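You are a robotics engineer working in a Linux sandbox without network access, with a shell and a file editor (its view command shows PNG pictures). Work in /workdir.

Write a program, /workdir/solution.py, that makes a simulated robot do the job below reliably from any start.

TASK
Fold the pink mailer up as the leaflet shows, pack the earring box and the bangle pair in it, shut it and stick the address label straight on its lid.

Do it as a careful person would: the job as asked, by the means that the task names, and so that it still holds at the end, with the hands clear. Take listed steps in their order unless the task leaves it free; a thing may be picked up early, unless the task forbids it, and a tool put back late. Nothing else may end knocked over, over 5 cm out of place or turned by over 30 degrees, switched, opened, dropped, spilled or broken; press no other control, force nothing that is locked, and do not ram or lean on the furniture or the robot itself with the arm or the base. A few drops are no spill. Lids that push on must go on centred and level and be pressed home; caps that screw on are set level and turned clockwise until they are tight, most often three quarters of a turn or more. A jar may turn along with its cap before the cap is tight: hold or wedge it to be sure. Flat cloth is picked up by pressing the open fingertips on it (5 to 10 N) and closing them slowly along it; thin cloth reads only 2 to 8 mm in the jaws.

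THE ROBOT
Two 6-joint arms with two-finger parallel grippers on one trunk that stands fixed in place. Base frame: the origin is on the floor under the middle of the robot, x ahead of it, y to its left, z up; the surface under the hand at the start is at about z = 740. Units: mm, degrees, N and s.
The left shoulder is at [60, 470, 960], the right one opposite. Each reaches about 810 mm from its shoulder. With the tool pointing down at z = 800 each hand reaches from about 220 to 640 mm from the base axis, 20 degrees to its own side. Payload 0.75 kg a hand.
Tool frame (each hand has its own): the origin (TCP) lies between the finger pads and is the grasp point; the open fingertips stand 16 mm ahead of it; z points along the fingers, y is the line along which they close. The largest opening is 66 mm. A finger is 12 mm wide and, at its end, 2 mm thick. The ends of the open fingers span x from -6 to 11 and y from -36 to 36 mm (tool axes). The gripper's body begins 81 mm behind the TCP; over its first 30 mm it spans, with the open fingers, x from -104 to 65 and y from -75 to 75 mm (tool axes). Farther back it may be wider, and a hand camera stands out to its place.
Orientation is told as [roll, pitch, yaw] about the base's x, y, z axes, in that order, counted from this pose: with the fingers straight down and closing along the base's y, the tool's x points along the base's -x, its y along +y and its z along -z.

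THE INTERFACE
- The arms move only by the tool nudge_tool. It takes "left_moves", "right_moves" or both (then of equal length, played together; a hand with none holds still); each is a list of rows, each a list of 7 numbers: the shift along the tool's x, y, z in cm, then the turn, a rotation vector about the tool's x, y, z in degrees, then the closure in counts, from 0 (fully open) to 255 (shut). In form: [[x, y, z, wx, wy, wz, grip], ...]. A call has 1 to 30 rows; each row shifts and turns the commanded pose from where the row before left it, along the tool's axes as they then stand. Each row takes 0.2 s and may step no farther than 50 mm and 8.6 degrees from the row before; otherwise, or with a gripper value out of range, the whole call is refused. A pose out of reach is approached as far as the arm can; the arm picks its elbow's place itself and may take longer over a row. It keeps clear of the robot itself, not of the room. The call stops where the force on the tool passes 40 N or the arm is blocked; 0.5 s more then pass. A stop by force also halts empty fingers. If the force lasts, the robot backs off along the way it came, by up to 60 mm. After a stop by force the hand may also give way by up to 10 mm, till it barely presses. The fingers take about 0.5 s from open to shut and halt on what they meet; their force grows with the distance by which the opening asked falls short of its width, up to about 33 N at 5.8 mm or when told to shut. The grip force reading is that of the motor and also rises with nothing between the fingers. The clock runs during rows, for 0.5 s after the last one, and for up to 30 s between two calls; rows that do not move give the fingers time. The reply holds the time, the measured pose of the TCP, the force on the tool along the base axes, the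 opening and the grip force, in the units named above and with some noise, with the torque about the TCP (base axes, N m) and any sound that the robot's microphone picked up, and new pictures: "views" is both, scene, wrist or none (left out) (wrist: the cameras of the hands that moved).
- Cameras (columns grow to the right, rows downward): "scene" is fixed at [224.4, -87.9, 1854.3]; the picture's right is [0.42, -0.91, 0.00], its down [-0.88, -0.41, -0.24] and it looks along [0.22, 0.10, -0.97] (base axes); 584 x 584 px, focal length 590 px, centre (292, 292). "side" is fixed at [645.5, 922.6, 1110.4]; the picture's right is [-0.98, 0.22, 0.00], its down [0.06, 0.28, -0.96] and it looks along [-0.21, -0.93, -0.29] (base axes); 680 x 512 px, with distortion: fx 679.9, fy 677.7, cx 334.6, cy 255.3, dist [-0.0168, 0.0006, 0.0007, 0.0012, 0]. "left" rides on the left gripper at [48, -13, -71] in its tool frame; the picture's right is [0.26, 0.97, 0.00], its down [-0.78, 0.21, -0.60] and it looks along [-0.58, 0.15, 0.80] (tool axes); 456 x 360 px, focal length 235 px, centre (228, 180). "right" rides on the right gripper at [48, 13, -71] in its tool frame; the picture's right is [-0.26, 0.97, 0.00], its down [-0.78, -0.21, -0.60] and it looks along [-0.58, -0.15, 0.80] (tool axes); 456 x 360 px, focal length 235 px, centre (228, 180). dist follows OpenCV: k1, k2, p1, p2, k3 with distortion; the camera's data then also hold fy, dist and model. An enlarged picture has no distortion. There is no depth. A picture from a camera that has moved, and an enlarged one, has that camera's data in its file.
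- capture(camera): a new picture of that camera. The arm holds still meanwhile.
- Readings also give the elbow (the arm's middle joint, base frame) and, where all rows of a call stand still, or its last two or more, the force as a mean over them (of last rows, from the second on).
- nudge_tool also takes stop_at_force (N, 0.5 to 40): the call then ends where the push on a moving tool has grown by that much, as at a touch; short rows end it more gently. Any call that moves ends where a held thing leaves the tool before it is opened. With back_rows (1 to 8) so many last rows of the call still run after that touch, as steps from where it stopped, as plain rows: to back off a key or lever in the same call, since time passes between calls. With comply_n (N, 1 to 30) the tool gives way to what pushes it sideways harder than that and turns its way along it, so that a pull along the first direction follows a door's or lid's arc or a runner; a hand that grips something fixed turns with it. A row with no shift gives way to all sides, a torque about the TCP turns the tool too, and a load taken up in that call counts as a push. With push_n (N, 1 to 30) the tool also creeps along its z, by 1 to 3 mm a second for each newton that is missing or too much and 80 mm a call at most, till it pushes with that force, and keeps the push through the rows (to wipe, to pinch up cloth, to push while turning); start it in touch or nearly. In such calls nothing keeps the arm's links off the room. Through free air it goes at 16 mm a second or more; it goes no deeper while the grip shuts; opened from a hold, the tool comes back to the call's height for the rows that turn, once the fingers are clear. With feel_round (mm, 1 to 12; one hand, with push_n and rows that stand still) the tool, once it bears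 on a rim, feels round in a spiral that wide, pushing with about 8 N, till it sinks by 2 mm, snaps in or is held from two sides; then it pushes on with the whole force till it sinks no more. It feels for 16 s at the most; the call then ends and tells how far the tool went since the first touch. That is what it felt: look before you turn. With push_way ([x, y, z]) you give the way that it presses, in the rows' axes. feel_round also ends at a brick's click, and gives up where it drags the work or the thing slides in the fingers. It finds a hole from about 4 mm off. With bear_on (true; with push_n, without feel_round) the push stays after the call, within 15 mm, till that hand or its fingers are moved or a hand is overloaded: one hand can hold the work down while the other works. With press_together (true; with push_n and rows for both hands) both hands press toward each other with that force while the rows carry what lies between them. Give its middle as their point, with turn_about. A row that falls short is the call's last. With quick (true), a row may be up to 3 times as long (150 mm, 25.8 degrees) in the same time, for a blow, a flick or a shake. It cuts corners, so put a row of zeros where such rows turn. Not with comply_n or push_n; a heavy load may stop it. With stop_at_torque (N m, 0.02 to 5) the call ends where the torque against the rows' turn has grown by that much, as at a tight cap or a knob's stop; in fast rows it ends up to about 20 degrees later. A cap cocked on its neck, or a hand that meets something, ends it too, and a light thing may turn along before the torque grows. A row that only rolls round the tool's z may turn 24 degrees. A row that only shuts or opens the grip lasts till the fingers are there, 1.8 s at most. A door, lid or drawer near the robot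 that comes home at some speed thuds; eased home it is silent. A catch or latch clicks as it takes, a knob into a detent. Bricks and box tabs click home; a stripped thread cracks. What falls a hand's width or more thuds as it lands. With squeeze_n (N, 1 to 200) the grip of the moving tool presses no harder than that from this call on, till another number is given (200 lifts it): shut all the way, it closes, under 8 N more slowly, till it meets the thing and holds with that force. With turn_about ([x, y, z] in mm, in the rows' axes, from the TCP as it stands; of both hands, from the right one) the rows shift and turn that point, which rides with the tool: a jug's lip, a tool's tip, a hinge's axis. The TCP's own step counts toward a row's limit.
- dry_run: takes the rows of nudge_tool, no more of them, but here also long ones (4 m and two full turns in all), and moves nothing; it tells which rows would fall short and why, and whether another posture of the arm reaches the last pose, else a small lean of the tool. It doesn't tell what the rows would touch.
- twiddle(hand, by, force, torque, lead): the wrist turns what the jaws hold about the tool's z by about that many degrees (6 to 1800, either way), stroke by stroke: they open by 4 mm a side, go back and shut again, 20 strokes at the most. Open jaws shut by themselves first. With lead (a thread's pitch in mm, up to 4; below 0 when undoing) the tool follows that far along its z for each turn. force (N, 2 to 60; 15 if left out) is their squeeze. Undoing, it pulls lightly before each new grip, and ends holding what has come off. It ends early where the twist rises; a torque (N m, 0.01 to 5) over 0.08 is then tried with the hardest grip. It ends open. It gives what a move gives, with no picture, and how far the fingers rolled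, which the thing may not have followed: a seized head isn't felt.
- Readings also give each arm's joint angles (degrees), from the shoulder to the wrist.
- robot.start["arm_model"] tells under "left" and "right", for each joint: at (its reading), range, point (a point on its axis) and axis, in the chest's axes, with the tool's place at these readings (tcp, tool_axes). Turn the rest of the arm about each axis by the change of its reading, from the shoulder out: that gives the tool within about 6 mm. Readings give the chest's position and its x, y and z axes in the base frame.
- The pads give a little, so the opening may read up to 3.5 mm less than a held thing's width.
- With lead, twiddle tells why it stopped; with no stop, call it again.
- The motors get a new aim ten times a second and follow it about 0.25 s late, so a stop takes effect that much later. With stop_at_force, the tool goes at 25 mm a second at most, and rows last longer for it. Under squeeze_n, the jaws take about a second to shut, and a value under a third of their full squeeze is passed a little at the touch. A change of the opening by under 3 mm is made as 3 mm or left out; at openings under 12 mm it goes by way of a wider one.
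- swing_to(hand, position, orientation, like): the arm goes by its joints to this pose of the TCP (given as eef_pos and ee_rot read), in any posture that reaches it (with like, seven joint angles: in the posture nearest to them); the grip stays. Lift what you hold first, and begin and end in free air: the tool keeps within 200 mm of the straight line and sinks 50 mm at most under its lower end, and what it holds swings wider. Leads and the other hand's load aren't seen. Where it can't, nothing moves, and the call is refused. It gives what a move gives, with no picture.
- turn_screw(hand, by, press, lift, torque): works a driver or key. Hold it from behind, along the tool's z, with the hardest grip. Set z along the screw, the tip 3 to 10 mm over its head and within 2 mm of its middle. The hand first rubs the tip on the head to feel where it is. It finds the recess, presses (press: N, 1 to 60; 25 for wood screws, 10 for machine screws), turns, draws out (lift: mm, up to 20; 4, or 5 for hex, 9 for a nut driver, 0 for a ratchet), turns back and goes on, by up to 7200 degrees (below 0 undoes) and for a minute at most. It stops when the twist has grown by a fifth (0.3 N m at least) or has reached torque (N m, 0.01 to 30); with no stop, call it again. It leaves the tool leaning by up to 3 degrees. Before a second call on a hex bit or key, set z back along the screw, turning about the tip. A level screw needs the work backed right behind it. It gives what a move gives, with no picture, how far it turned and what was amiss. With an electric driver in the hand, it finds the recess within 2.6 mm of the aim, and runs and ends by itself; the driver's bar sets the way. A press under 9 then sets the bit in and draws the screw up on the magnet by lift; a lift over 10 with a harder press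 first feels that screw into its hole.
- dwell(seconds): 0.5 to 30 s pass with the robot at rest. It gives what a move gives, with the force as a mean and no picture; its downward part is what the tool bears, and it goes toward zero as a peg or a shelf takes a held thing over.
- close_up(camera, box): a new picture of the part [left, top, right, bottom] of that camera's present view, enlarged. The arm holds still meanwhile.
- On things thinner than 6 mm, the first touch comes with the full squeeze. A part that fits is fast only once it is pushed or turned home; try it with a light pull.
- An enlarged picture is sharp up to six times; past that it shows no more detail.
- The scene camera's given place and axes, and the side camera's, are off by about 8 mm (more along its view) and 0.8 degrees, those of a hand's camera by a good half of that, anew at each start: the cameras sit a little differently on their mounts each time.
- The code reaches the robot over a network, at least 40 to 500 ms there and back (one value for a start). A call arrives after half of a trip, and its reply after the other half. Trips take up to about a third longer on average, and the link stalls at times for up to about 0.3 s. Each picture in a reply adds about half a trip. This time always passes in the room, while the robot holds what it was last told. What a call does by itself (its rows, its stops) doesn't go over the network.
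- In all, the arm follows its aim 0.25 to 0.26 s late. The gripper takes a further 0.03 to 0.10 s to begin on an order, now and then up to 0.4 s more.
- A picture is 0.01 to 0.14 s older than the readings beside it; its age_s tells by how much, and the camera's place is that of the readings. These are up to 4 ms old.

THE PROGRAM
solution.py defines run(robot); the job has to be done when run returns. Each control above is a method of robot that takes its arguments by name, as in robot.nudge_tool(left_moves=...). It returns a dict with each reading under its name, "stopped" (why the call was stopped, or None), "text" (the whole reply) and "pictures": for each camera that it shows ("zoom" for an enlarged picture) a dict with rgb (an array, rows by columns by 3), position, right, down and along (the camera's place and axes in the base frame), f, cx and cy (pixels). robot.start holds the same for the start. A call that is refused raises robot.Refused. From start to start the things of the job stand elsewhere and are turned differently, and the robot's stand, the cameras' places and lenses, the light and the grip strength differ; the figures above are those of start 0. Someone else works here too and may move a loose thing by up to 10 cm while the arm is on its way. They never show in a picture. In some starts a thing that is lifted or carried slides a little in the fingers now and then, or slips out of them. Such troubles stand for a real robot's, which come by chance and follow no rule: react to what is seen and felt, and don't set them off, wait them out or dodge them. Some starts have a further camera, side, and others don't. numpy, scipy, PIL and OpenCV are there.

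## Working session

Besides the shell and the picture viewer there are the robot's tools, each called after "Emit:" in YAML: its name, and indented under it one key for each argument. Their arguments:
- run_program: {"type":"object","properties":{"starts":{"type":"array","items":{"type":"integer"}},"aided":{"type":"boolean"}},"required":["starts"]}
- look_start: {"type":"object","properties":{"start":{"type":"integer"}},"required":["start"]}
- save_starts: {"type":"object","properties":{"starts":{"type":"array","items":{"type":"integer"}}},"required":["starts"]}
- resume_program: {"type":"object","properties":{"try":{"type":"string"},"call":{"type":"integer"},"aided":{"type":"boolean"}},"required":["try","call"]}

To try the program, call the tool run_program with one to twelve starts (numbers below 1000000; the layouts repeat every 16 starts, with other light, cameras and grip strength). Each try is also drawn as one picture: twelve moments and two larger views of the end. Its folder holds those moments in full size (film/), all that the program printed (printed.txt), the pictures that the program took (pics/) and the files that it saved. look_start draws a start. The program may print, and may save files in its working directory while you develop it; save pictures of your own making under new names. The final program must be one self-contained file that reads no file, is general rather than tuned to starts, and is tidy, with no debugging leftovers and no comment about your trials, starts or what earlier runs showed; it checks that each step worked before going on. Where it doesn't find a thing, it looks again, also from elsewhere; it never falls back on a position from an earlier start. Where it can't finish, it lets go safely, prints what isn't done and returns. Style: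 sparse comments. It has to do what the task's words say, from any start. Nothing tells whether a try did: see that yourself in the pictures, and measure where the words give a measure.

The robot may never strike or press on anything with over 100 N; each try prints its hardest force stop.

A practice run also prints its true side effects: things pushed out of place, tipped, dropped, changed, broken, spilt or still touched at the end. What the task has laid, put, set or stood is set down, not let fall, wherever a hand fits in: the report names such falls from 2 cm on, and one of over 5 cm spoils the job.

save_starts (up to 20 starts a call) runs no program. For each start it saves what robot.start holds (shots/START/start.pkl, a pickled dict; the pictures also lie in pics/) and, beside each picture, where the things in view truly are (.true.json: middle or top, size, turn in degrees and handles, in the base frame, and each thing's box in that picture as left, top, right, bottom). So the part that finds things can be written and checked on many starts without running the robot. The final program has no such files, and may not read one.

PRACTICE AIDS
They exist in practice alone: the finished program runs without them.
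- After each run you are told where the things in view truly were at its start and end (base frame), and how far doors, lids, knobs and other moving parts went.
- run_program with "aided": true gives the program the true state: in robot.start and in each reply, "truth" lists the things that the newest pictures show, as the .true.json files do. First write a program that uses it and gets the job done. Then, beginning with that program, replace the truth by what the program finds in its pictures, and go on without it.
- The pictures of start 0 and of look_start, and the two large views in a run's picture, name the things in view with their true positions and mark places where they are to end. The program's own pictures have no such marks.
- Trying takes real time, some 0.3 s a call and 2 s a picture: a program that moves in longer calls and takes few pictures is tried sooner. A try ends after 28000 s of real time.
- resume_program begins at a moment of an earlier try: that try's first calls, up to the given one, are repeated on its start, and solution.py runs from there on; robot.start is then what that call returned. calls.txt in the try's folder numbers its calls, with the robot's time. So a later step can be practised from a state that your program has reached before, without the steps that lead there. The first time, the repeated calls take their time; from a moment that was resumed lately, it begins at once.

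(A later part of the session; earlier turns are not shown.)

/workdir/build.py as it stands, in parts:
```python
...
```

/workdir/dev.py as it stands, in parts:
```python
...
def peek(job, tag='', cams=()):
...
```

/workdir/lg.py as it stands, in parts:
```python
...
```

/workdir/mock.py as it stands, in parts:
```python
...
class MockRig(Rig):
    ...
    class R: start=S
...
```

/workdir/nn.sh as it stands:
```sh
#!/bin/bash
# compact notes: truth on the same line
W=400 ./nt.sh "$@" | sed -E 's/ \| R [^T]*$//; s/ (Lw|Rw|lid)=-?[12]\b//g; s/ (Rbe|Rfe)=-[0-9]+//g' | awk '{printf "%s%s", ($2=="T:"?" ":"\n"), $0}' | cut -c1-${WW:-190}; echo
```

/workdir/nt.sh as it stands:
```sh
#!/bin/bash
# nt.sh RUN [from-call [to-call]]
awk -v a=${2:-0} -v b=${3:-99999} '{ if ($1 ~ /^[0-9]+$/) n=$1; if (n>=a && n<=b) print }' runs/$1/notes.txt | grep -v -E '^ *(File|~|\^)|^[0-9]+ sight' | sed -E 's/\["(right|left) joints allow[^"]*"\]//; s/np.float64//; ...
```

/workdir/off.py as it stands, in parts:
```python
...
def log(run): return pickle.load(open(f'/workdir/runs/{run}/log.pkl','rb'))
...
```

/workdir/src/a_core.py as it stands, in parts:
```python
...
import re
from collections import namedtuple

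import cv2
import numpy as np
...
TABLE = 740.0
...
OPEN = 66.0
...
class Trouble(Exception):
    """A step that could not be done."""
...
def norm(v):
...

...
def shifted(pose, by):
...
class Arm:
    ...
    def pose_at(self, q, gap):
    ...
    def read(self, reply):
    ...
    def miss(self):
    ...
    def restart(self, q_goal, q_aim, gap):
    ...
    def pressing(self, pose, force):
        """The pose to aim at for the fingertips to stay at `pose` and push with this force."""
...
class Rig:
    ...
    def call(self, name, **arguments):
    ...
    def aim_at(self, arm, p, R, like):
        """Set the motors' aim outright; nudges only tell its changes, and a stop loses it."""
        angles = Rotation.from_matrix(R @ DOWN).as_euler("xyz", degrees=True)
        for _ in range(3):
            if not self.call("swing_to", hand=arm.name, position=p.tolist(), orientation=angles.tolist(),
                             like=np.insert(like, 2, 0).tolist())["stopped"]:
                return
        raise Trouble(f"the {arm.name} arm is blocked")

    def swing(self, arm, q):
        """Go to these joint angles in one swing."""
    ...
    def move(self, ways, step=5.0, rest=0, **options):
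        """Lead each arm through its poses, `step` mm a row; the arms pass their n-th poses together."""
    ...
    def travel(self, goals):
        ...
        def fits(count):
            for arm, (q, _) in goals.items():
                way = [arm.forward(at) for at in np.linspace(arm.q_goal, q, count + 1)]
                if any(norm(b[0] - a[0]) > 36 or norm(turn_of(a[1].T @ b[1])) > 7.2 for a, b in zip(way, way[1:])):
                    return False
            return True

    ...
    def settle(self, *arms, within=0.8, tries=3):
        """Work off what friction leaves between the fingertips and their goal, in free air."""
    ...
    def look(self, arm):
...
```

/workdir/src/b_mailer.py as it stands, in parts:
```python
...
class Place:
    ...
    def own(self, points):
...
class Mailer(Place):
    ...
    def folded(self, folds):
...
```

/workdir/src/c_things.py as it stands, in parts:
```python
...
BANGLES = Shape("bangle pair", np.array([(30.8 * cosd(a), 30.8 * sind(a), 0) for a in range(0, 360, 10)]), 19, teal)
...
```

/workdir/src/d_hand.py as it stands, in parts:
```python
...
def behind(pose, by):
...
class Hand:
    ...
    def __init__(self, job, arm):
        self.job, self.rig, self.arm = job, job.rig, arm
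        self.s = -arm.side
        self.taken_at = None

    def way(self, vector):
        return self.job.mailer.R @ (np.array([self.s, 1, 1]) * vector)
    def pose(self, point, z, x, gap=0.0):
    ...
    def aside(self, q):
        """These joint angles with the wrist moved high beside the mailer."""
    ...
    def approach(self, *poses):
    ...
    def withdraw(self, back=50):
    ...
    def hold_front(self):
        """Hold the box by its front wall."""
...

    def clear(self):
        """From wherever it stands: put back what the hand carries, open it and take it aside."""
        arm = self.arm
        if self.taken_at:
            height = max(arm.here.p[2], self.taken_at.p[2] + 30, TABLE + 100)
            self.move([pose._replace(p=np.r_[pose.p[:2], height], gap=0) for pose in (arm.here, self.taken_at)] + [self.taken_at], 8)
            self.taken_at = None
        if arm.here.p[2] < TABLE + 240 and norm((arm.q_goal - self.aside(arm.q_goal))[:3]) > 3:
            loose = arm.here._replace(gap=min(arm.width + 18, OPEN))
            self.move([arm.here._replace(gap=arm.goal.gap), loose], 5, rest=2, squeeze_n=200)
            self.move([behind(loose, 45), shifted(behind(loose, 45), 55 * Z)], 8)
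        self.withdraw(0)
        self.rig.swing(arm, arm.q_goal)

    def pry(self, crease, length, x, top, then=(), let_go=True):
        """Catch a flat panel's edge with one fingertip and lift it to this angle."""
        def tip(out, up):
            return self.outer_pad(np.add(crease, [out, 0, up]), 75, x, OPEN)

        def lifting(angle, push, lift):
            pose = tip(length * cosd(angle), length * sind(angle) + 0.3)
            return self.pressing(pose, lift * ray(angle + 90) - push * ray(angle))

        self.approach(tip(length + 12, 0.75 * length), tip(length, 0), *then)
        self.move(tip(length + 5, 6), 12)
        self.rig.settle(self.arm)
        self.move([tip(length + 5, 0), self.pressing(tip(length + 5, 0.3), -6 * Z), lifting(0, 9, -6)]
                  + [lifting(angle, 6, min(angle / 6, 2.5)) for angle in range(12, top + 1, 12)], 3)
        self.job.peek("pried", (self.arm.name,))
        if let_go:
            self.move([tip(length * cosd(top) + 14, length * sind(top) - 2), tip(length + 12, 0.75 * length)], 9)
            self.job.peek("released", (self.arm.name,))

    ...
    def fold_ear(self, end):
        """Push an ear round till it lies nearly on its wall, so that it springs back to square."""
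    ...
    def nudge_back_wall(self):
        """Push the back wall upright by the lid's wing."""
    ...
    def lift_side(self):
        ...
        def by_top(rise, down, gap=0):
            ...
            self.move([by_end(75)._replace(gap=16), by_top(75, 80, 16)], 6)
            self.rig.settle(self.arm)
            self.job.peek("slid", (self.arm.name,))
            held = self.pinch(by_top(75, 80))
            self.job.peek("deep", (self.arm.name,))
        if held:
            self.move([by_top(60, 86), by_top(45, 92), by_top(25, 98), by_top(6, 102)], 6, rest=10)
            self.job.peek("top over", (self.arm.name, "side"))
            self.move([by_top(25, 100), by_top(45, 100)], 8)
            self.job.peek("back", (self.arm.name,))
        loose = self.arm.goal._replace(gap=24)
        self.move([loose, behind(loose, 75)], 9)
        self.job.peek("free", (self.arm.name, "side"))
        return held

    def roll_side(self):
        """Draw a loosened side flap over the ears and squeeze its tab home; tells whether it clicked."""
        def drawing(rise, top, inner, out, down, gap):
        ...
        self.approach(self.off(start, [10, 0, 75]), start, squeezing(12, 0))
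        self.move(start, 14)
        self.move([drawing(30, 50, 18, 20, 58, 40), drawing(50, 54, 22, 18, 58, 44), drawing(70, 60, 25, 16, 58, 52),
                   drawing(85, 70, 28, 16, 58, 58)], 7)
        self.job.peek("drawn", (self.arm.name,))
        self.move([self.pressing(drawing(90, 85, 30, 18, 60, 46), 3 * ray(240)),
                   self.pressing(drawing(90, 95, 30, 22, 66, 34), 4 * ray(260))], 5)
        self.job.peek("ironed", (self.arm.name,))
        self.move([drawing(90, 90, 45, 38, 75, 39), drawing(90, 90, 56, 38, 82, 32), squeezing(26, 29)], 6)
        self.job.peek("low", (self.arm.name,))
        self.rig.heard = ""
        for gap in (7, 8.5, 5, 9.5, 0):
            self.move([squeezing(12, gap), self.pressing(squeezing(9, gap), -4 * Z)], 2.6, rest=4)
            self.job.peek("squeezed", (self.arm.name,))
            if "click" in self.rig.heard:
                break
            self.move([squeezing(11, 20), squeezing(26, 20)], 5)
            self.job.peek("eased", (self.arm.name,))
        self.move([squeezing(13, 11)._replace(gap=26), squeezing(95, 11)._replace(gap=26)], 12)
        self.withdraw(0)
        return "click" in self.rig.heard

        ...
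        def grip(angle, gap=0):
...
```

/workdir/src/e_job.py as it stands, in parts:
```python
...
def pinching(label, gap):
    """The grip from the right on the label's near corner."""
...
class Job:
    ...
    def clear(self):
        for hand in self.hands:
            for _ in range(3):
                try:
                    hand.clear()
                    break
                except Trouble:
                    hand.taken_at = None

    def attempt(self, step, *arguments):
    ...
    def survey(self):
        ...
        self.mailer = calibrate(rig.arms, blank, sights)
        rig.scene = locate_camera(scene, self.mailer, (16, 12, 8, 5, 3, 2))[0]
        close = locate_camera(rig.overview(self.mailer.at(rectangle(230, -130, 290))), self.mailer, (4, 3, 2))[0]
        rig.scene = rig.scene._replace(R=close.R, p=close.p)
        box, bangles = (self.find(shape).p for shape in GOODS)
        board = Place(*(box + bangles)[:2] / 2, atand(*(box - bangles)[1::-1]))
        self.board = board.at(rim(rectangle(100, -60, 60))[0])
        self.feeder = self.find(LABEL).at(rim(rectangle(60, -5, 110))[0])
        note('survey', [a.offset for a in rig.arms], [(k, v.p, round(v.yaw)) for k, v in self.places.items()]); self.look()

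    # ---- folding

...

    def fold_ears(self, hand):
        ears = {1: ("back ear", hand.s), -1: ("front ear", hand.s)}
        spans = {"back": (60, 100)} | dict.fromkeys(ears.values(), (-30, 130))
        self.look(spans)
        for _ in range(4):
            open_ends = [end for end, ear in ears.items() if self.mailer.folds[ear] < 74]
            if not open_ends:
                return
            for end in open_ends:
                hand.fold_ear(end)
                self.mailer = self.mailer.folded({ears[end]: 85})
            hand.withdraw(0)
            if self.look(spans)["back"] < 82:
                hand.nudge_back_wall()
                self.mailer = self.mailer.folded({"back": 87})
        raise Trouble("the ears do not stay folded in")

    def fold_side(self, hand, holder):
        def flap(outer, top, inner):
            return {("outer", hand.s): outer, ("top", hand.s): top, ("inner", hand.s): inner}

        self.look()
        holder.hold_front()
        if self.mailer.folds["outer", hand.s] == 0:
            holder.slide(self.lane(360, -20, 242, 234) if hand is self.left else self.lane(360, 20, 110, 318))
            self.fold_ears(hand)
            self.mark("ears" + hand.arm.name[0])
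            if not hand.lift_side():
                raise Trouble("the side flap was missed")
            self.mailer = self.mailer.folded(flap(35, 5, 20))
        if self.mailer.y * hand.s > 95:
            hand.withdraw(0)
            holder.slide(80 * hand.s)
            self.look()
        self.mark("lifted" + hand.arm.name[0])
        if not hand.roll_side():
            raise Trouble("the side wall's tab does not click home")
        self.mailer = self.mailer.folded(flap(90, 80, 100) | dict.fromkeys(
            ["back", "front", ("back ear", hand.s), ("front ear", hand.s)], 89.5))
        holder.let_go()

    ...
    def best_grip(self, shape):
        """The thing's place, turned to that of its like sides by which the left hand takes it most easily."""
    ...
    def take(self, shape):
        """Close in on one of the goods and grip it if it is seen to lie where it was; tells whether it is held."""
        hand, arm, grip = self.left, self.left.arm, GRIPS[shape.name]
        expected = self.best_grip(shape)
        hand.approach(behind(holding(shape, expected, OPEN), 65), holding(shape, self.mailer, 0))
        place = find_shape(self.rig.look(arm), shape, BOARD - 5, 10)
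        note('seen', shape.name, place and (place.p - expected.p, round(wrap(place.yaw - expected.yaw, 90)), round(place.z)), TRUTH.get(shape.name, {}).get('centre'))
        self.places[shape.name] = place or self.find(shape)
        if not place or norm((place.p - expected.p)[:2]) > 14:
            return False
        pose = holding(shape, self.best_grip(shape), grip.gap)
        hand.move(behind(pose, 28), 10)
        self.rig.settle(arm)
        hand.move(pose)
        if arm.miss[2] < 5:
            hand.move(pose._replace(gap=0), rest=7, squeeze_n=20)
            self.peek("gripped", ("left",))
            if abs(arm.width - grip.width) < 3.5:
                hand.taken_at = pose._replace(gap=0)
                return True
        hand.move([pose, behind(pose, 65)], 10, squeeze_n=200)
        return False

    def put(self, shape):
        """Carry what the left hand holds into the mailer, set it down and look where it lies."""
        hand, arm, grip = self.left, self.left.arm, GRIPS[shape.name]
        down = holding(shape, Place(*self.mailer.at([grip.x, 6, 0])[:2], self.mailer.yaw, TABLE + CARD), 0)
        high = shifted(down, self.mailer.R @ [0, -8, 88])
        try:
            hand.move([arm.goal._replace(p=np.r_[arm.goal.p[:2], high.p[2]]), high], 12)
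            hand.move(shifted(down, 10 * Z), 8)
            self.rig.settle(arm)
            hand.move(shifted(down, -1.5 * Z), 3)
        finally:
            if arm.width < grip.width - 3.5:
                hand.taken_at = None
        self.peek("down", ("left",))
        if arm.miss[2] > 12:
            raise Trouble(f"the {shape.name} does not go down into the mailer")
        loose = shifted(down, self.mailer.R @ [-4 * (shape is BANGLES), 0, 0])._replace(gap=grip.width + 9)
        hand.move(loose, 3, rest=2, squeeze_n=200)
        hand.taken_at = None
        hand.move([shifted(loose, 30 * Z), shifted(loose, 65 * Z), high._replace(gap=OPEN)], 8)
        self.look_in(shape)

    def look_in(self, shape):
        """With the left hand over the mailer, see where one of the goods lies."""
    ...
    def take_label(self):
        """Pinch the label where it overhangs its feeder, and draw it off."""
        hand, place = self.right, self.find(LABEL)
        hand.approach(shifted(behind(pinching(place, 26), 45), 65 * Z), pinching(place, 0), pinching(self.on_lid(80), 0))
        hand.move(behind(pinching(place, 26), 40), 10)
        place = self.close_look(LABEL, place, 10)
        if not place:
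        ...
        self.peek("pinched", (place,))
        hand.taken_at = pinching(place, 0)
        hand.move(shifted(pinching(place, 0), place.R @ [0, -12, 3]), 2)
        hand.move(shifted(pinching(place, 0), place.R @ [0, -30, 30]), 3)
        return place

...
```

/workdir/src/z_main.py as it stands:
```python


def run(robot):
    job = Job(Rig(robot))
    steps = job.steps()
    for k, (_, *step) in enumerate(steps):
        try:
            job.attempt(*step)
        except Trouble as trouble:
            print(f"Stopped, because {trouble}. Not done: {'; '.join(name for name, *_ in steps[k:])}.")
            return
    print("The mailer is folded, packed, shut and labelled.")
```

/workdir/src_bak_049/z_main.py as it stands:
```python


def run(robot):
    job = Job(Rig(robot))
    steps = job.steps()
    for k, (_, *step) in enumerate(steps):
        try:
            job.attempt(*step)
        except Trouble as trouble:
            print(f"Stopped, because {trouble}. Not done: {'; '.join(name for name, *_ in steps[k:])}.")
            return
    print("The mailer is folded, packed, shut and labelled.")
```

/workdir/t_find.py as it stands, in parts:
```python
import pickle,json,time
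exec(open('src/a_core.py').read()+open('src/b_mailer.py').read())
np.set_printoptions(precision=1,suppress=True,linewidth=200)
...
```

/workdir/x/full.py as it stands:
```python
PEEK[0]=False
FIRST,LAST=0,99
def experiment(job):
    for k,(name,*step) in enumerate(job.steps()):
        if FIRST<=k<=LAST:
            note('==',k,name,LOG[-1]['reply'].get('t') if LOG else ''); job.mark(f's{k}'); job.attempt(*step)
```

```bash
cd /workdir && ./nn.sh 054_start0; tail -n +222 runs/054_start0/calls.txt | cut -c1-110 | head -12;  python3 lg.py 052_start0 low 1 1; python3 - <<'EOF'
from off import *
for e in log('054_start0')[:6]:
    r=e['reply']; print(e['n'],e['name'],r.get('t'),r.get('stopped'),r.get('right_contact_force'),r.get('right_eef_pos'),r.get('left_eef_pos'))
EOF
```

```text
223  SOUND ['stopped in row 3 (left hand): the held thing left the tool; the commanded pose is now the measured one']
226 gap 24 L [-72.1 -17.6 31.3] miss [1.4 1.4 5.3] w 23.4 F [1 1 -1] 227  T: B=86 Li=60 Lt=98 | [-0.9 -1.1 2. ] 0 0
228  SOUND ['stopped in row 4 (left hand): the held thing left the tool; the commanded pose is now the measured one']
230 gap 20 L [-74. -17.4 31.5] miss [1.5 1.6 5.5] w 19.2 F [0 0 -2]  231  T: B=86 Li=68 Lt=94 | [-0.9 -0.1 2. ] 0 0
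232 gap 16  233  T: B=86 Li=69 Lt=94 | [-0.9 -1.1 2. ] 0 0
234 gap 12.5 L [-74.3 -17.7 31.6] miss [5. 1.3 5.6] w 18.3 F [4 2 0]  235  T: B=86 Li=73 Lt=91 | [-0.9 -1.1 1. ] 0 0
236 gap 9.2 L [-74.7 -17.9 31.4] miss [5.3 1.1 5.4] w 18.0 F [3 2 0]  237  T: B=86 Li=76 Lt=89 | [-0.9 -1.1 1. ] 0 0
238 dwelt L [-75.2 -18. 31.6] miss [4.8 1. 5.6] w 16.5 F [3 2 0]  239  T: B=86 Li=83 | [-0.9 -1.1 1. ] 0 0
240 z 22 L [-75.4 -17.5 31.9] miss [4.6 1.5 9.9] w 15.6 F [-2 -3 12]  241  T: B=86 Li=88 | [-0.9 -1.1 1. ] 0 0
242 z 18  243  T: B=86 Li=91 Lt=78 | [-0.9 -1.1 1. ] 0 0
244 z 14 L [-74.9 -17.4 31.9] miss [5.1 1.6 17.9] w 15.3 F [-7 -6 20]  245  T: B=86 Li=91 Lt=77 | [-0.9 -1.1 1. ] 0 0
246 hard  247  T: B=86 Li=91 Lt=77 | [-0.9 -1.1 1. ] 0 0

222 502.4 s capture
223 504.2 s nudge_tool
224 505.3 s swing_to
225 507.1 s swing_to
226 508.2 s nudge_tool
227 508.5 s capture
228 510.7 s nudge_tool
229 511.8 s swing_to
230 512.9 s swing_to
231 513.2 s capture
232 515.1 s nudge_tool
233 515.5 s capture
223 nudge_tool 504.2 stopped in row 3 (left hand): the held thing left the tool; the commanded pose is now the measured one [-0.4, -0.4, 0.6] [310.0, -66.5, 794.7] [346.1, 52.2, 786.2]
224 swing_to 505.3 None [0.4, 0.5, -0.3] [309.9, -66.3, 794.5] [345.9, 52.1, 786.1]
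225 swing_to 507.1 None [0.0, 1.0, 12.0] [309.9, -66.0, 794.3] [345.6, 53.2, 786.0]
226 nudge_tool 508.2 None [-0.3, -0.6, 13.5] [309.9, -65.9, 794.3] [345.6, 53.2, 786.2]
227 capture None None None None None
228 nudge_tool 510.7 stopped in row 4 (left hand): the held thing left the tool; the commanded pose is now the measured one [-1.2, -1.0, 2.1] [309.9, -66.1, 794.4] [345.3, 54.9, 786.4]
```

```bash
cd /workdir && cat > x/e55.py <<'EOF'
def experiment(job):
    self=H=job.left
    def squeezing(z, gap):
        return self.pose([85.5 - max(gap, 11) / 2, -19, z], -Z, Y, gap)
    P=lambda t: job.peek(t,('left',))
    self.move([squeezing(26,34),squeezing(9,34)],5,rest=1); P('lower'); job.mark('lower')
    for gap in (24,16,12.5,9.2):
        self.move(squeezing(11,gap),3,rest=3); P(f'gap {gap}')
    self.rig.call('dwell',seconds=2); P('dwelt')
    self.move(squeezing(7,9.2),1.5,rest=2); P(f'z 7')
    self.move(squeezing(7,0),1.5,rest=2); P('hard')
EOF
python3 build.py x/e55.py 052_start0 low
```

```text
['low 222']
```

Emit:
resume_program:
  try: "052_start0"
  call: 222
  aided: true

```text
start 0: the program ran to its end; ended at 532 s after 23 calls; force stops 0; side effects: mailer front is still touched; mailer left side is still touched; mailer left inner is still touched; picture: runs/055_start0/film.png
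truly, at the start (base frame, mm): pink mailer middle [354.0, 76.0, 741.0], turned -108.0 degrees; earring box middle [540.0, 393.0, 760.0], turned 6.0 degrees; pink mailer inside top [357.0, 74.0, 743.0], turned -108.0 degrees; bangle pair middle [540.0, 288.0, 761.0], turned 0.0 degrees; address label middle [378.0, -346.0, 815.0], turned -68.0 degrees; pink mailer right wall top middle [307.0, -67.0, 741.0], turned to -0.0 degrees (shut 90.0, open 0.0); pink mailer right inner wall middle [296.0, -99.0, 741.0], turned to -0.0 degrees (shut 90.0, open 0.0); pink mailer right outer wall middle [318.0, -34.0, 741.0], turned to -0.0 degrees (shut 90.0, open 0.0); pink mailer right front ear middle [244.0, 4.0, 741.0], turned to -0.0 degrees (shut 90.0, open 0.0); pink mailer right back ear middle [399.0, -47.0, 741.0], turned to 0.0 degrees (shut 90.0, open 0.0); pink mailer front wall middle [275.0, 101.0, 741.0], turned to 0.0 degrees (shut 90.0, open 0.0); pink mailer back wall middle [433.0, 50.0, 741.0], turned to -0.0 degrees (shut 90.0, open 0.0); pink mailer right lid wing middle [480.0, -66.0, 741.0], turned to 0.0 degrees (shut 90.0, open 0.0); pink mailer lid middle [510.0, 24.0, 741.0], turned to -0.0 degrees (shut 90.0, open 0.0); pink mailer left inner wall middle [411.0, 250.0, 741.0], turned to -0.0 degrees (shut 90.0, open 0.0); pink mailer left wall top middle [400.0, 218.0, 741.0], turned to -0.0 degrees (shut 90.0, open 0.0)
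truly, at the end (base frame, mm): pink mailer middle [362.0, -22.0, 741.0], turned -91.0 degrees; earring box middle [540.0, 393.0, 760.0], turned 6.0 degrees; pink mailer inside top [366.0, -22.0, 743.0], turned -91.0 degrees; bangle pair middle [540.0, 288.0, 761.0], turned 0.0 degrees; address label middle [378.0, -346.0, 815.0], turned -68.0 degrees; pink mailer left outer wall middle [363.0, 62.0, 773.0], turned to 89.7 degrees (shut 90.0, open 0.0); pink mailer left inner wall middle [363.0, 55.0, 775.0], turned to 99.5 degrees (shut 90.0, open 0.0); pink mailer left wall top middle [363.0, 59.0, 805.0], turned to 80.8 degrees (shut 90.0, open 0.0); pink mailer left back ear middle [393.0, 58.0, 772.0], turned to 89.5 degrees (shut 90.0, open 0.0); pink mailer front wall middle [310.0, -21.0, 773.0], turned to 89.8 degrees (shut 90.0, open 0.0); pink mailer right front ear middle [301.0, -122.0, 771.0], turned to -18.3 degrees (shut 90.0, open 0.0); pink mailer right outer wall middle [360.0, -137.0, 742.0], turned to 0.7 degrees (shut 90.0, open 0.0); pink mailer back wall middle [414.0, -22.0, 773.0], turned to 88.5 degrees (shut 90.0, open 0.0); pink mailer left lid wing middle [416.0, 73.0, 854.0], turned to 1.3 degrees (shut 90.0, open 0.0); pink mailer right back ear middle [416.0, -125.0, 771.0], turned to -10.1 degrees (shut 90.0, open 0.0); pink mailer lid middle [415.0, -22.0, 854.0], turned to 1.1 degrees (shut 90.0, open 0.0)
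truly, parts that move: pink mailer right wall top turns from 90 (shut) to 0 (open) degrees: -0 at the start, -0.1 to -0 on the way, -0.1 at the end; pink mailer right inner wall turns from 90 (shut) to 0 (open) degrees: -0 at the start, -0 to -0 on the way, -0 at the end; pink mailer right outer wall turns from 90 (shut) to 0 (open) degrees: -0 at the start, -0 to 0.7 on the way, 0.7 at the end; pink mailer right front ear turns from 90 (shut) to 0 (open) degrees: -0 at the start, -18.4 to -0 on the way, -18.3 at the end; pink mailer right back ear turns from 90 (shut) to 0 (open) degrees: 0 at the start, -10.2 to 0 on the way, -10.1 at the end; pink mailer front wall turns from 90 (shut) to 0 (open) degrees: 0 at the start, 0 to 90.1 on the way, 89.8 at the end; pink mailer back wall turns from 90 (shut) to 0 (open) degrees: -0 at the start, -0 to 88.5 on the way, 88.5 at the end; pink mailer right lid wing turns from 90 (shut) to 0 (open) degrees: 0 at the start, 0 to 0 on the way, 0 at the end
```

```bash
cd /workdir && sed -i 's/; s\/ (Li|Ri)=(9\[6-9\]|100)\/\/g; s\/ (Lt|Rt)=8\[0-4\]\/\/g//' nt.sh && cat nt.sh && ./nn.sh 055_start0; cat runs/055_start0/states.txt
```

```text
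#!/bin/bash
# nt.sh RUN [from-call [to-call]]
awk -v a=${2:-0} -v b=${3:-99999} '{ if ($1 ~ /^[0-9]+$/) n=$1; if (n>=a && n<=b) print }' runs/$1/notes.txt | grep -v -E '^ *(File|~|\^)|^[0-9]+ sight' | sed -E 's/\["(right|left) joints allow[^"]*"\]//; s/np.float64//; s/array//g; s/ (Lbe|Lfe|Rbe|Rfe|Lo|Ro|F)=(89|90|91)//g' | cut -c1-${W:-200}

223 lower L [-66.4 -16.7 14.6] miss [2.1 2.3 5.6] w 34.5 F [-4 0 5] 224  T: B=86 Lbe=93 Li=55 Lt=99 | [-0.9 -1.1 1. ] 0 0
224  TIGHT {'hands': 18}
225  SOUND ['stopped in row 5 (left hand): the held thing left the tool; the commanded pose is now the measured one']
227 gap 24 L [-73. -17.8 14.3] miss [0.5 1.2 3.3] w 24.3 F [2 0 -1]  228  T: B=86 Li=82 Lt=83 | [-0.9 -1.1 2. ] 0 0
229  SOUND ['stopped in row 5 (left hand): the held thing left the tool; the commanded pose is now the measured one']
231 gap 16 L [-76. -17.2 14.6] miss [1.5 1.8 3.6] w 15.6 F [3 1 -3]  232  T: B=86 Li=100 Lt=73 | [-0.9 -1.1 1. ] 0 0
233  SOUND ['stopped in row 3 (left hand): the held thing left the tool; the commanded pose is now the measured one']
236 gap 12.5 L [-77.9 -17.4 14.6] miss [1.4 1.6 3.6] w 11.1 F [3 2 -3]  237  T: B=86 Li=108 Lt=70 | [-0.9 -1.1 1. ] 0 0
238 gap 9.2 L [-79.1 -17.9 12.9] miss [0.9 1.1 1.9] w 9.6 F [3 1 -2]  239  T: B=86 Li=108 Lt=73 | [-0.9 -1.1 2. ] 0 0
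240 dwelt  241  T: B=86 Li=106 Lt=74 | [-0.9 -1.1 2. ] 0 0
242  SOUND ['heard: click']
242 z 7 L [-79.3 -18.8 10.3] miss [0.7 0.2 3.3] w 9.6 F [-1 -1 1] ['heard: click'] 243  T: B=88 Li=100 Lt=80 | [-0.9 -1.1 1. ] 0 0
244 hard L [-79.3 -18.7 9.6] miss [0.7 0.3 2.6] w 8.4 F [-1 -1 4]  245  T: B=88 Li=100 Lt=81 | [-0.9 -1.1 1. ] 0 0

lower 224
end 245
```

```bash
cd /workdir && python3 - <<'EOF'
p='src/d_hand.py'; s=open(p).read()
a=s.index('        self.move([drawing(90, 90, 45, 38, 75, 39)'); b=s.index('        self.move([squeezing(13, 11)._replace(gap=26)')
s=s[:a]+'''        self.move([drawing(90, 90, 45, 38, 75, 39), drawing(90, 90, 56, 38, 82, 32), squeezing(26, 32), squeezing(9, 34)], 6)
        self.job.peek("low", (self.arm.name,))
        self.rig.heard = ""
        for gap, force in ((9.2, 2), (8.4, 2), (10, 2), (0, 16), (9.2, 2), (8.8, 2), (0, 20), (9.6, 2)):
            self.move(squeezing(13, gap), 3, rest=5)
            self.move(self.pressing(squeezing(5, gap), -force * Z), 1.5 + force / 10, rest=3)
            self.job.peek("squeezed", (self.arm.name,))
            if "click" in self.rig.heard:
                break
            self.move([squeezing(9, gap), squeezing(9, 14), squeezing(20, 14)], 4)
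'''+s[b:]
s=s.replace("        self.taken_at = None\n\n    def way(","        self.way_back = []\n\n    def way(")
a=s.index('    def clear(self):'); b=s.index('    def pry(self')
s=s[:a]+'''    def clear(self):
        """From wherever it stands: put back what the hand carries, open it and take it aside."""
        arm = self.arm
        self.rig.swing(arm, arm.q)
        way_back, self.way_back = self.way_back, []
        if way_back:
            self.move([shifted(arm.goal, max(way_back[0].p[2] - arm.goal.p[2], 0) * Z)._replace(gap=0), *way_back], 8)
        if arm.goal.p[2] < TABLE + 240 and norm((arm.q_goal - self.aside(arm.q_goal))[:3]) > 3:
            loose = arm.goal._replace(gap=min(arm.width + 18, OPEN))
            self.move(loose, 5, rest=2, squeeze_n=200)
            self.move([behind(loose, 45), shifted(behind(loose, 45), 55 * Z)], 8)
        self.withdraw(0)

'''+s[b:]
open(p,'w').write(s)

p='src/e_job.py'; s=open(p).read()
s=s.replace('''            for _ in range(3):
                try:
                    hand.clear()
                    break
                except Trouble:
                    hand.taken_at = None
''','''            for _ in range(3):
                with suppress(Trouble):
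                    hand.clear()
                    break
''')
a=s.index('    def fold_ears(self, hand):'); b=s.index('    def fold_side(')
s=s[:a]+'''    def fold_ears(self, hand):
        ears = {1: ("back ear", hand.s), -1: ("front ear", hand.s)}
        for _ in range(8):
            folds = self.look({"back": (60, 100)} | dict.fromkeys(ears.values(), (-30, 130)))
            end = next((end for end, ear in ears.items() if folds[ear] < 74), None)
            if folds["back"] < 82:
                hand.nudge_back_wall()
                self.mailer = self.mailer.folded({"back": 87})
            elif end:
                hand.fold_ear(end)
                self.mailer = self.mailer.folded({ears[end]: 90})
            else:
                return
            hand.withdraw(0)
        raise Trouble("the ears do not stay folded in")

'''+s[b:]
s=s.replace('''        self.look()
        holder.hold_front()
        if self.mailer.folds["outer", hand.s] == 0:''','''        loosened = self.mailer.folds["outer", hand.s] > 0
        self.look(flap((20, 95), (45, 90), (0, 100)) if loosened else {})
        holder.hold_front()
        if not loosened:''')
s=s.replace("flap(35, 5, 20)","flap(30, 50, 20)")
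s=s.replace('''        if not hand.roll_side():
            raise''','''        self.mailer = self.mailer.folded(flap(55, 55, 50))
        if not hand.roll_side():
            raise''')
s=s.replace('''        expected = self.best_grip(shape)
        hand.approach(''','''        expected = self.best_grip(shape)
        if norm(self.mailer.own(arm.goal.p)[:2]) < 150:
            hand.withdraw(110)
        hand.approach(''')
s=s.replace('''                hand.taken_at = pose._replace(gap=0)
                return True''','''                return True''')
a=s.index('        try:\n            hand.move([arm.goal._replace(p=np.r_'); b=s.index('        self.peek("down"')
s=s[:a]+'''        lifted = arm.goal._replace(p=np.r_[arm.goal.p[:2], high.p[2]])
        out = max(self.mailer.own(lifted.p)[0] + 270, 0) * self.mailer.R[:, 0]
        route = [arm.goal, lifted, shifted(lifted, -out), shifted(high, -270 * self.mailer.R[:, 0]), high]
        hand.way_back = route[-2::-1]
        hand.move(route[1:], 12)
        hand.move(shifted(down, 10 * Z), 8)
        self.rig.settle(arm)
        hand.move(shifted(down, -1.5 * Z), 3)
'''+s[b:]
s=s.replace("        hand.taken_at = None\n        hand.move([shifted(loose, 30","        hand.way_back = []\n        hand.move([shifted(loose, 30")
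s=s.replace("        hand.taken_at = pinching(place, 0)\n","        hand.way_back = [shifted(pinching(place, 0), 70 * Z), pinching(place, 0)]\n")
s=s.replace("hand.taken_at = None","hand.way_back = []")
open(p,'w').write(s)
p='src/a_core.py'; s=open(p).read()
s=s.replace("from collections import namedtuple\n","from collections import namedtuple\nfrom contextlib import suppress\n")
open(p,'w').write(s)
EOF
grep -n taken_at src/*.py mock.py t14.py; cat mock.py t14.py
```

```text
"""kinematic dry run of the job's steps on all layouts"""
from lay import *
import sys
def rect(c,yaw,x0,x1,y0,y1): return Mailer(c[0],c[1],yaw).at([[x0,y0,0],[x1,y0,0],[x1,y1,0],[x0,y1,0]])
def boxes(T):
    b,g,l=T['earring box'],T['bangle pair'],T['address label']
    mid=(np.array(b['centre'])+g['centre'])/2
    return dict(board=(Mailer(mid[0],mid[1],g['yaw']),(-60,60,-100,100,11)),box=(Mailer(*b['centre'][:2],b['yaw']),(-25,25,-25,25,30)),
      bangle=(Mailer(*g['centre'][:2],g['yaw']),(-31,31,-31,31,32)),feeder=(Mailer(*l['centre'][:2],l['yaw']),(-60,60,-5,113,75)),label=(Mailer(*l['centre'][:2],l['yaw']),(-25,25,-35,35,76)))
def corners(B): m,(x0,x1,y0,y1,_)=B; return m.at([[x0,y0,0],[x1,y0,0],[x1,y1,0],[x0,y1,0]])
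class MockRig(Rig):
    def setup(self,T): self.B=boxes(T); self.worst={}; self.t=0; self.phase=''; self.trace=[]; self.skip=set(); return self
    def call(self,name,**k): self.t+=k.get('seconds',0.5); return {}
    def rec(self,k,v):
        if v<self.worst.get((self.phase,k),1e9): self.worst[self.phase,k]=v
    def check(self,qs,moving):
        poses={a:a.pose_at(*qs[a]) for a in self.arms}
        for k,v in clearance(None,poses).items(): self.rec(k,v-(10 if k=='hands' else 0))
        for a in moving:
            q=qs[a][0]; lim=np.minimum(q-a.LOW,a.HIGH-q); self.rec(f'{a.name} J{lim.argmin()+1}',lim.min()+7.5); self.rec(f'{a.name} sing',abs(q[4]))
            self.rec(f'{a.name} reach',(q[2]-11.3)/2)
            P=np.vstack(list(hand_parts(a,poses[a]).values()))
            for k,(m,(x0,x1,y0,y1,h)) in self.B.items():
                if k in self.skip: continue
                u=m.own(P); self.rec(f'{a.name} {k}',np.max([x0-u[:,0],u[:,0]-x1,y0-u[:,1],u[:,1]-y1,u[:,2]-h],0).min())
    def swing(self,arm,q):
        self.t+=4; self.swings=getattr(self,'swings',0)+1; g=arm.goal.gap
        arm.q=q; arm.restart(q); arm.goal=arm.pose_at(q,g)
    def play(self,tracks,**o):
        self.heard+='click'; n=max(map(len,tracks.values())); self.t+=0.2*n+0.7*((n+29)//30)
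        for i in list(range(0,n,2))+[n-1]:
            qs={a:tracks[a][min(i,len(tracks[a])-1)] if a in tracks else (a.q_goal,a.goal.gap) for a in self.arms}
            self.check(qs,tracks); self.trace.append((self.phase,{a.name:a.pose_at(*qs[a]) for a in tracks}))
        for a,tr in tracks.items():
            for (q0,_),(q1,_) in zip([(a.q_goal,0)]+tr,tr): self.rec(f'{a.name} jump',25-abs(q1-q0).max())
            a.q=a.q_goal=tr[-1][0]; a.goal=a.pose_at(*tr[-1]); a.width=max(tr[-1][1],getattr(self,"w",1.9))
def mock(n):
    S=pickle.load(open(f'shots/{n}/start.pkl','rb'))
    class R: start=S
    T=LAY[n]; rig=MockRig(R()).setup(T); job=Job(rig); m=T['pink mailer']; job.mailer=Mailer(*m['centre'][:2],m['yaw'])
    job.look=lambda *a,**k: job.mailer.folds; job.peek=job.mark=lambda *a,**k: None
    for a in rig.arms: rig.swing(a,a.joints(Pose(np.array([280.,510*a.side,1020]),DOWN,OPEN)))
    ring=lambda c: np.vstack([np.linspace(a,b,12) for a,b in zip(c,np.roll(c,-1,0))])
    job.feeder,job.board=ring(corners(rig.B['feeder'])),ring(corners(rig.B['board'])); job.goods=np.array([T[k]['centre'] for k in ('earring box','bangle pair')])
    return job
def report(job,lim=12):
    out={}
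    for (ph,k),v in job.rig.worst.items():
        if v<lim: out.setdefault(ph,[]).append(f'{k}={v:.0f}')
    return ' | '.join(f'{p}: '+', '.join(v).replace('left','L').replace('right','R') for p,v in out.items())
from mock import *
import mock as M, off
SRC=''.join(open(f).read() for f in sorted(glob.glob('src/[a-y]_*.py'))).split(chr(10))
G=Job.__init__.__globals__
G['note']=G['truth_note']=lambda *a,**k: None
_rec=MockRig.rec
WHERE={}
def rec(self,k,v):
    if v<self.worst.get((self.phase,k),1e9):
        WHERE[self.phase,k]=[f'{f.name}:{SRC[f.lineno-1].strip()[:90] if f.filename.startswith(chr(60)) else 0}' for f in traceback.extract_stack() if f.name not in('rec','check','play','<module>','move','travel')][-2:]
    _rec(self,k,v)
MockRig.rec=rec
for n in (map(int,sys.argv[1:]) if sys.argv[1:] else range(16)):
    job=mock(n); rig=job.rig; L,R=job.hands; ys=[]; T=LAY[n]
    for sh in (*GOODS,LABEL): t=T[sh.name]; job.places[sh.name]=Place(*t['centre'][:2],t['yaw'],t['foot_top_z'][0])
    rig.look=lambda arm: None; rig.overview=lambda *a: None
    G['find_shape']=lambda cam,sh,*a: job.places[sh.name]
    def look_in(sh,job=job):
        x=-29 if sh is BANGLES else 36 if job.packed(sh) else 17
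        job.places[sh.name]=Place(*job.mailer.at([x,6,0])[:2],-90)
    job.look_in=look_in; cl=[0]
    def close_look(sh,p,r): cl[0]+=1; return None if cl[0]==2 else p
    job.close_look=close_look
    _take=job.take
    def take(sh):
        rig.skip|={'box' if sh is EARRING_BOX else 'bangle'}; rig.w=GRIPS[sh.name].width; s=set(rig.skip); rig.skip|={'board'}; r=_take(sh); return r
    job.take=take
    try:
        for k,(name,f,*a) in list(enumerate(job.steps()))[1:]:
            rig.phase=f's{k}'
            if k==7: rig.skip-={'board'}; rig.w=1.9
            if k==9: rig.skip|={'label'}
            f(*a); ys.append(job.mailer.y)
    except Trouble as e: print('TROUBLE',rig.phase,e,[SRC[f.lineno-1].strip()[:90] for f in traceback.extract_tb(sys.exc_info()[2])[1:4]])
    l=T['address label']
    print(n,np.round(ys)[[i for i in (0,1,2,3,6) if i<len(ys)]],f't={rig.t:.0f} sw={rig.swings}',l['centre'],l['yaw'])
    for (ph,k),v in rig.worst.items():
        if v<5: print('   ',ph,k,round(v),WHERE[ph,k])
```

```bash
cd /workdir && python3 - <<'EOF'
p='src/e_job.py'; s=open(p).read()
a=s.index('        hand.move(shifted(down, 10 * Z), 8)'); b=s.index('    def look_in(')
s=s[:a]+'''        if arm.width > grip.width - 2.5:
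            hand.move(shifted(down, 10 * Z), 8)
            self.rig.settle(arm)
            hand.move(shifted(down, -1.5 * Z), 3)
            self.peek("down", ("left",))
            if arm.miss[2] > 12:
                raise Trouble(f"the {shape.name} does not go down into the mailer")
            loose = shifted(down, self.mailer.R @ [-4 * (shape is BANGLES), 0, 0])._replace(gap=grip.width + 9)
            hand.move(loose, 3, rest=2, squeeze_n=200)
            hand.move([shifted(loose, 30 * Z), shifted(loose, 65 * Z)], 8)
        hand.way_back = []
        hand.move(high._replace(gap=OPEN), 8, squeeze_n=200)
        self.look_in(shape)

'''+s[b:]
open(p,'w').write(s)
p='mock.py'; s=open(p).read()
s=s.replace("arm.q=q; arm.restart(q); arm.goal=arm.pose_at(q,g)","arm.q=q; arm.restart(q,q,g)")
open(p,'w').write(s)
p='t14.py'; s=open(p).read()
s=s.replace("    job.look_in=look_in;","    job.look_in=look_in;",1)
open(p,'w').write(s)
EOF
time python3 t14.py 2>&1 | cut -c1-230
```

```text
0 [-20. -20. -20.  70. 102.] t=850 sw=12 [378.0, -346.0, 815.0] -68.0
    s9 right feeder 5 ['lay_label:feeder = self.take_label()', 'take_label:hand.move(pinching(place, 0), 3, rest=3)']
1 [-20.  -8.  -8.  84. 124.] t=843 sw=14 [396.0, -325.0, 815.0] -67.0
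    s9 right feeder 5 ['lay_label:feeder = self.take_label()', 'take_label:hand.move(pinching(place, 0), 3, rest=3)']
2 [-20. -18. -18.  73. 105.] t=846 sw=12 [389.0, -361.0, 815.0] -53.0
    s9 right feeder 5 ['lay_label:feeder = self.take_label()', 'take_label:hand.move(pinching(place, 0), 3, rest=3)']
3 [-20. -20. -20.  47.  80.] t=842 sw=12 [447.0, -332.0, 815.0] -85.0
    s9 right feeder 5 ['lay_label:feeder = self.take_label()', 'take_label:hand.move(pinching(place, 0), 3, rest=3)']
4 [-69. -66. -66.  29.  61.] t=848 sw=10 [310.0, -379.0, 815.0] -73.0
    s9 right feeder 5 ['lay_label:feeder = self.take_label()', 'take_label:hand.move(pinching(place, 26))']
5 [ 17.  17.  17.  80. 133.] t=858 sw=15 [336.0, -276.0, 815.0] -105.0
    s9 plate right 3 ['lay_label:feeder = self.take_label()', 'take_label:hand.move(shifted(pinching(place, 0), place.R @ [0, -30, 30]), 3)']
    s9 right feeder 5 ['lay_label:feeder = self.take_label()', 'take_label:hand.move(pinching(place, 0), 3, rest=3)']
6 [-42. -47. -47.  37.  69.] t=844 sw=10 [345.0, -370.0, 815.0] -74.0
    s9 right feeder 5 ['lay_label:feeder = self.take_label()', 'take_label:hand.move(pinching(place, 0), 3, rest=3)']
7 [-59. -57. -57.  39.  71.] t=849 sw=10 [379.0, -374.0, 815.0] -70.0
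    s9 right feeder 5 ['lay_label:feeder = self.take_label()', 'take_label:hand.move(pinching(place, 26))']
8 [-20. -20. -20.  64.  96.] t=844 sw=12 [365.0, -367.0, 815.0] -56.0
    s9 right feeder 5 ['lay_label:feeder = self.take_label()', 'take_label:hand.move(pinching(place, 0), 3, rest=3)']
9 [-20. -20. -20.  62.  94.] t=848 sw=13 [372.0, -315.0, 815.0] -104.0
    s9 right feeder 5 ['lay_label:feeder = self.take_label()', 'take_label:hand.move(pinching(place, 0), 3, rest=3)']
10 [-20. -20. -20.  20.  48.] t=844 sw=14 [402.0, -362.0, 815.0] -100.0
    s9 right feeder 5 ['lay_label:feeder = self.take_label()', 'take_label:hand.move(pinching(place, 0), 3, rest=3)']
11 [ 10.  26.  26.  80. 149.] t=855 sw=14 [362.0, -293.0, 815.0] -72.0
    s9 right feeder 5 ['lay_label:feeder = self.take_label()', 'take_label:hand.move(pinching(place, 0), 3, rest=3)']
12 [-42. -42. -42.  20.  20.] t=830 sw=12 [332.0, -434.0, 815.0] -100.0
    s9 right feeder 5 ['lay_label:feeder = self.take_label()', 'take_label:hand.move(pinching(place, 0), 3, rest=3)']
13 [-20. -20. -20.  63.  95.] t=848 sw=12 [345.0, -315.0, 815.0] -96.0
    s9 right feeder 5 ['lay_label:feeder = self.take_label()', 'take_label:hand.move(pinching(place, 0), 3, rest=3)']
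14 [-20.  39.  39.  80. 155.] t=862 sw=15 [398.0, -256.0, 815.0] -89.0
    s9 right feeder 5 ['lay_label:feeder = self.take_label()', 'take_label:hand.move(pinching(place, 0), 3, rest=3)']
TROUBLE s3 out of the left arm's reach ['if not hand.lift_side():', 'self.move([loose, behind(loose, 75)], 9)', 'self.rig.move({self.arm: way}, step=step, **options)']
15 [ -82. -135.] t=311 sw=8 [429.0, -462.0, 815.0] -115.0
real	1m57.749s
user	1m56.072s
sys	0m0.382s
```

```bash
cd /workdir && python3 - <<'EOF'
p='src/d_hand.py'; s=open(p).read()
s=s.replace("self.move([by_top(25, 100), by_top(45, 100)], 8)","self.move([by_top(20, 96), by_top(38, 90)], 8)")
open(p,'w').write(s)
EOF
python3 t14.py 15 4 2>&1 | cut -c1-230; python3 build.py x/full.py
```

```text
15 [ -82. -135.  -80.   -3.   -3.] t=861 sw=14 [429.0, -462.0, 815.0] -115.0
    s9 right feeder 5 ['lay_label:feeder = self.take_label()', 'take_label:hand.move(pinching(place, 26))']
4 [-69. -66. -66.  29.  61.] t=846 sw=10 [310.0, -379.0, 815.0] -73.0
    s9 right feeder 5 ['lay_label:feeder = self.take_label()', 'take_label:hand.move(pinching(place, 26))']
```

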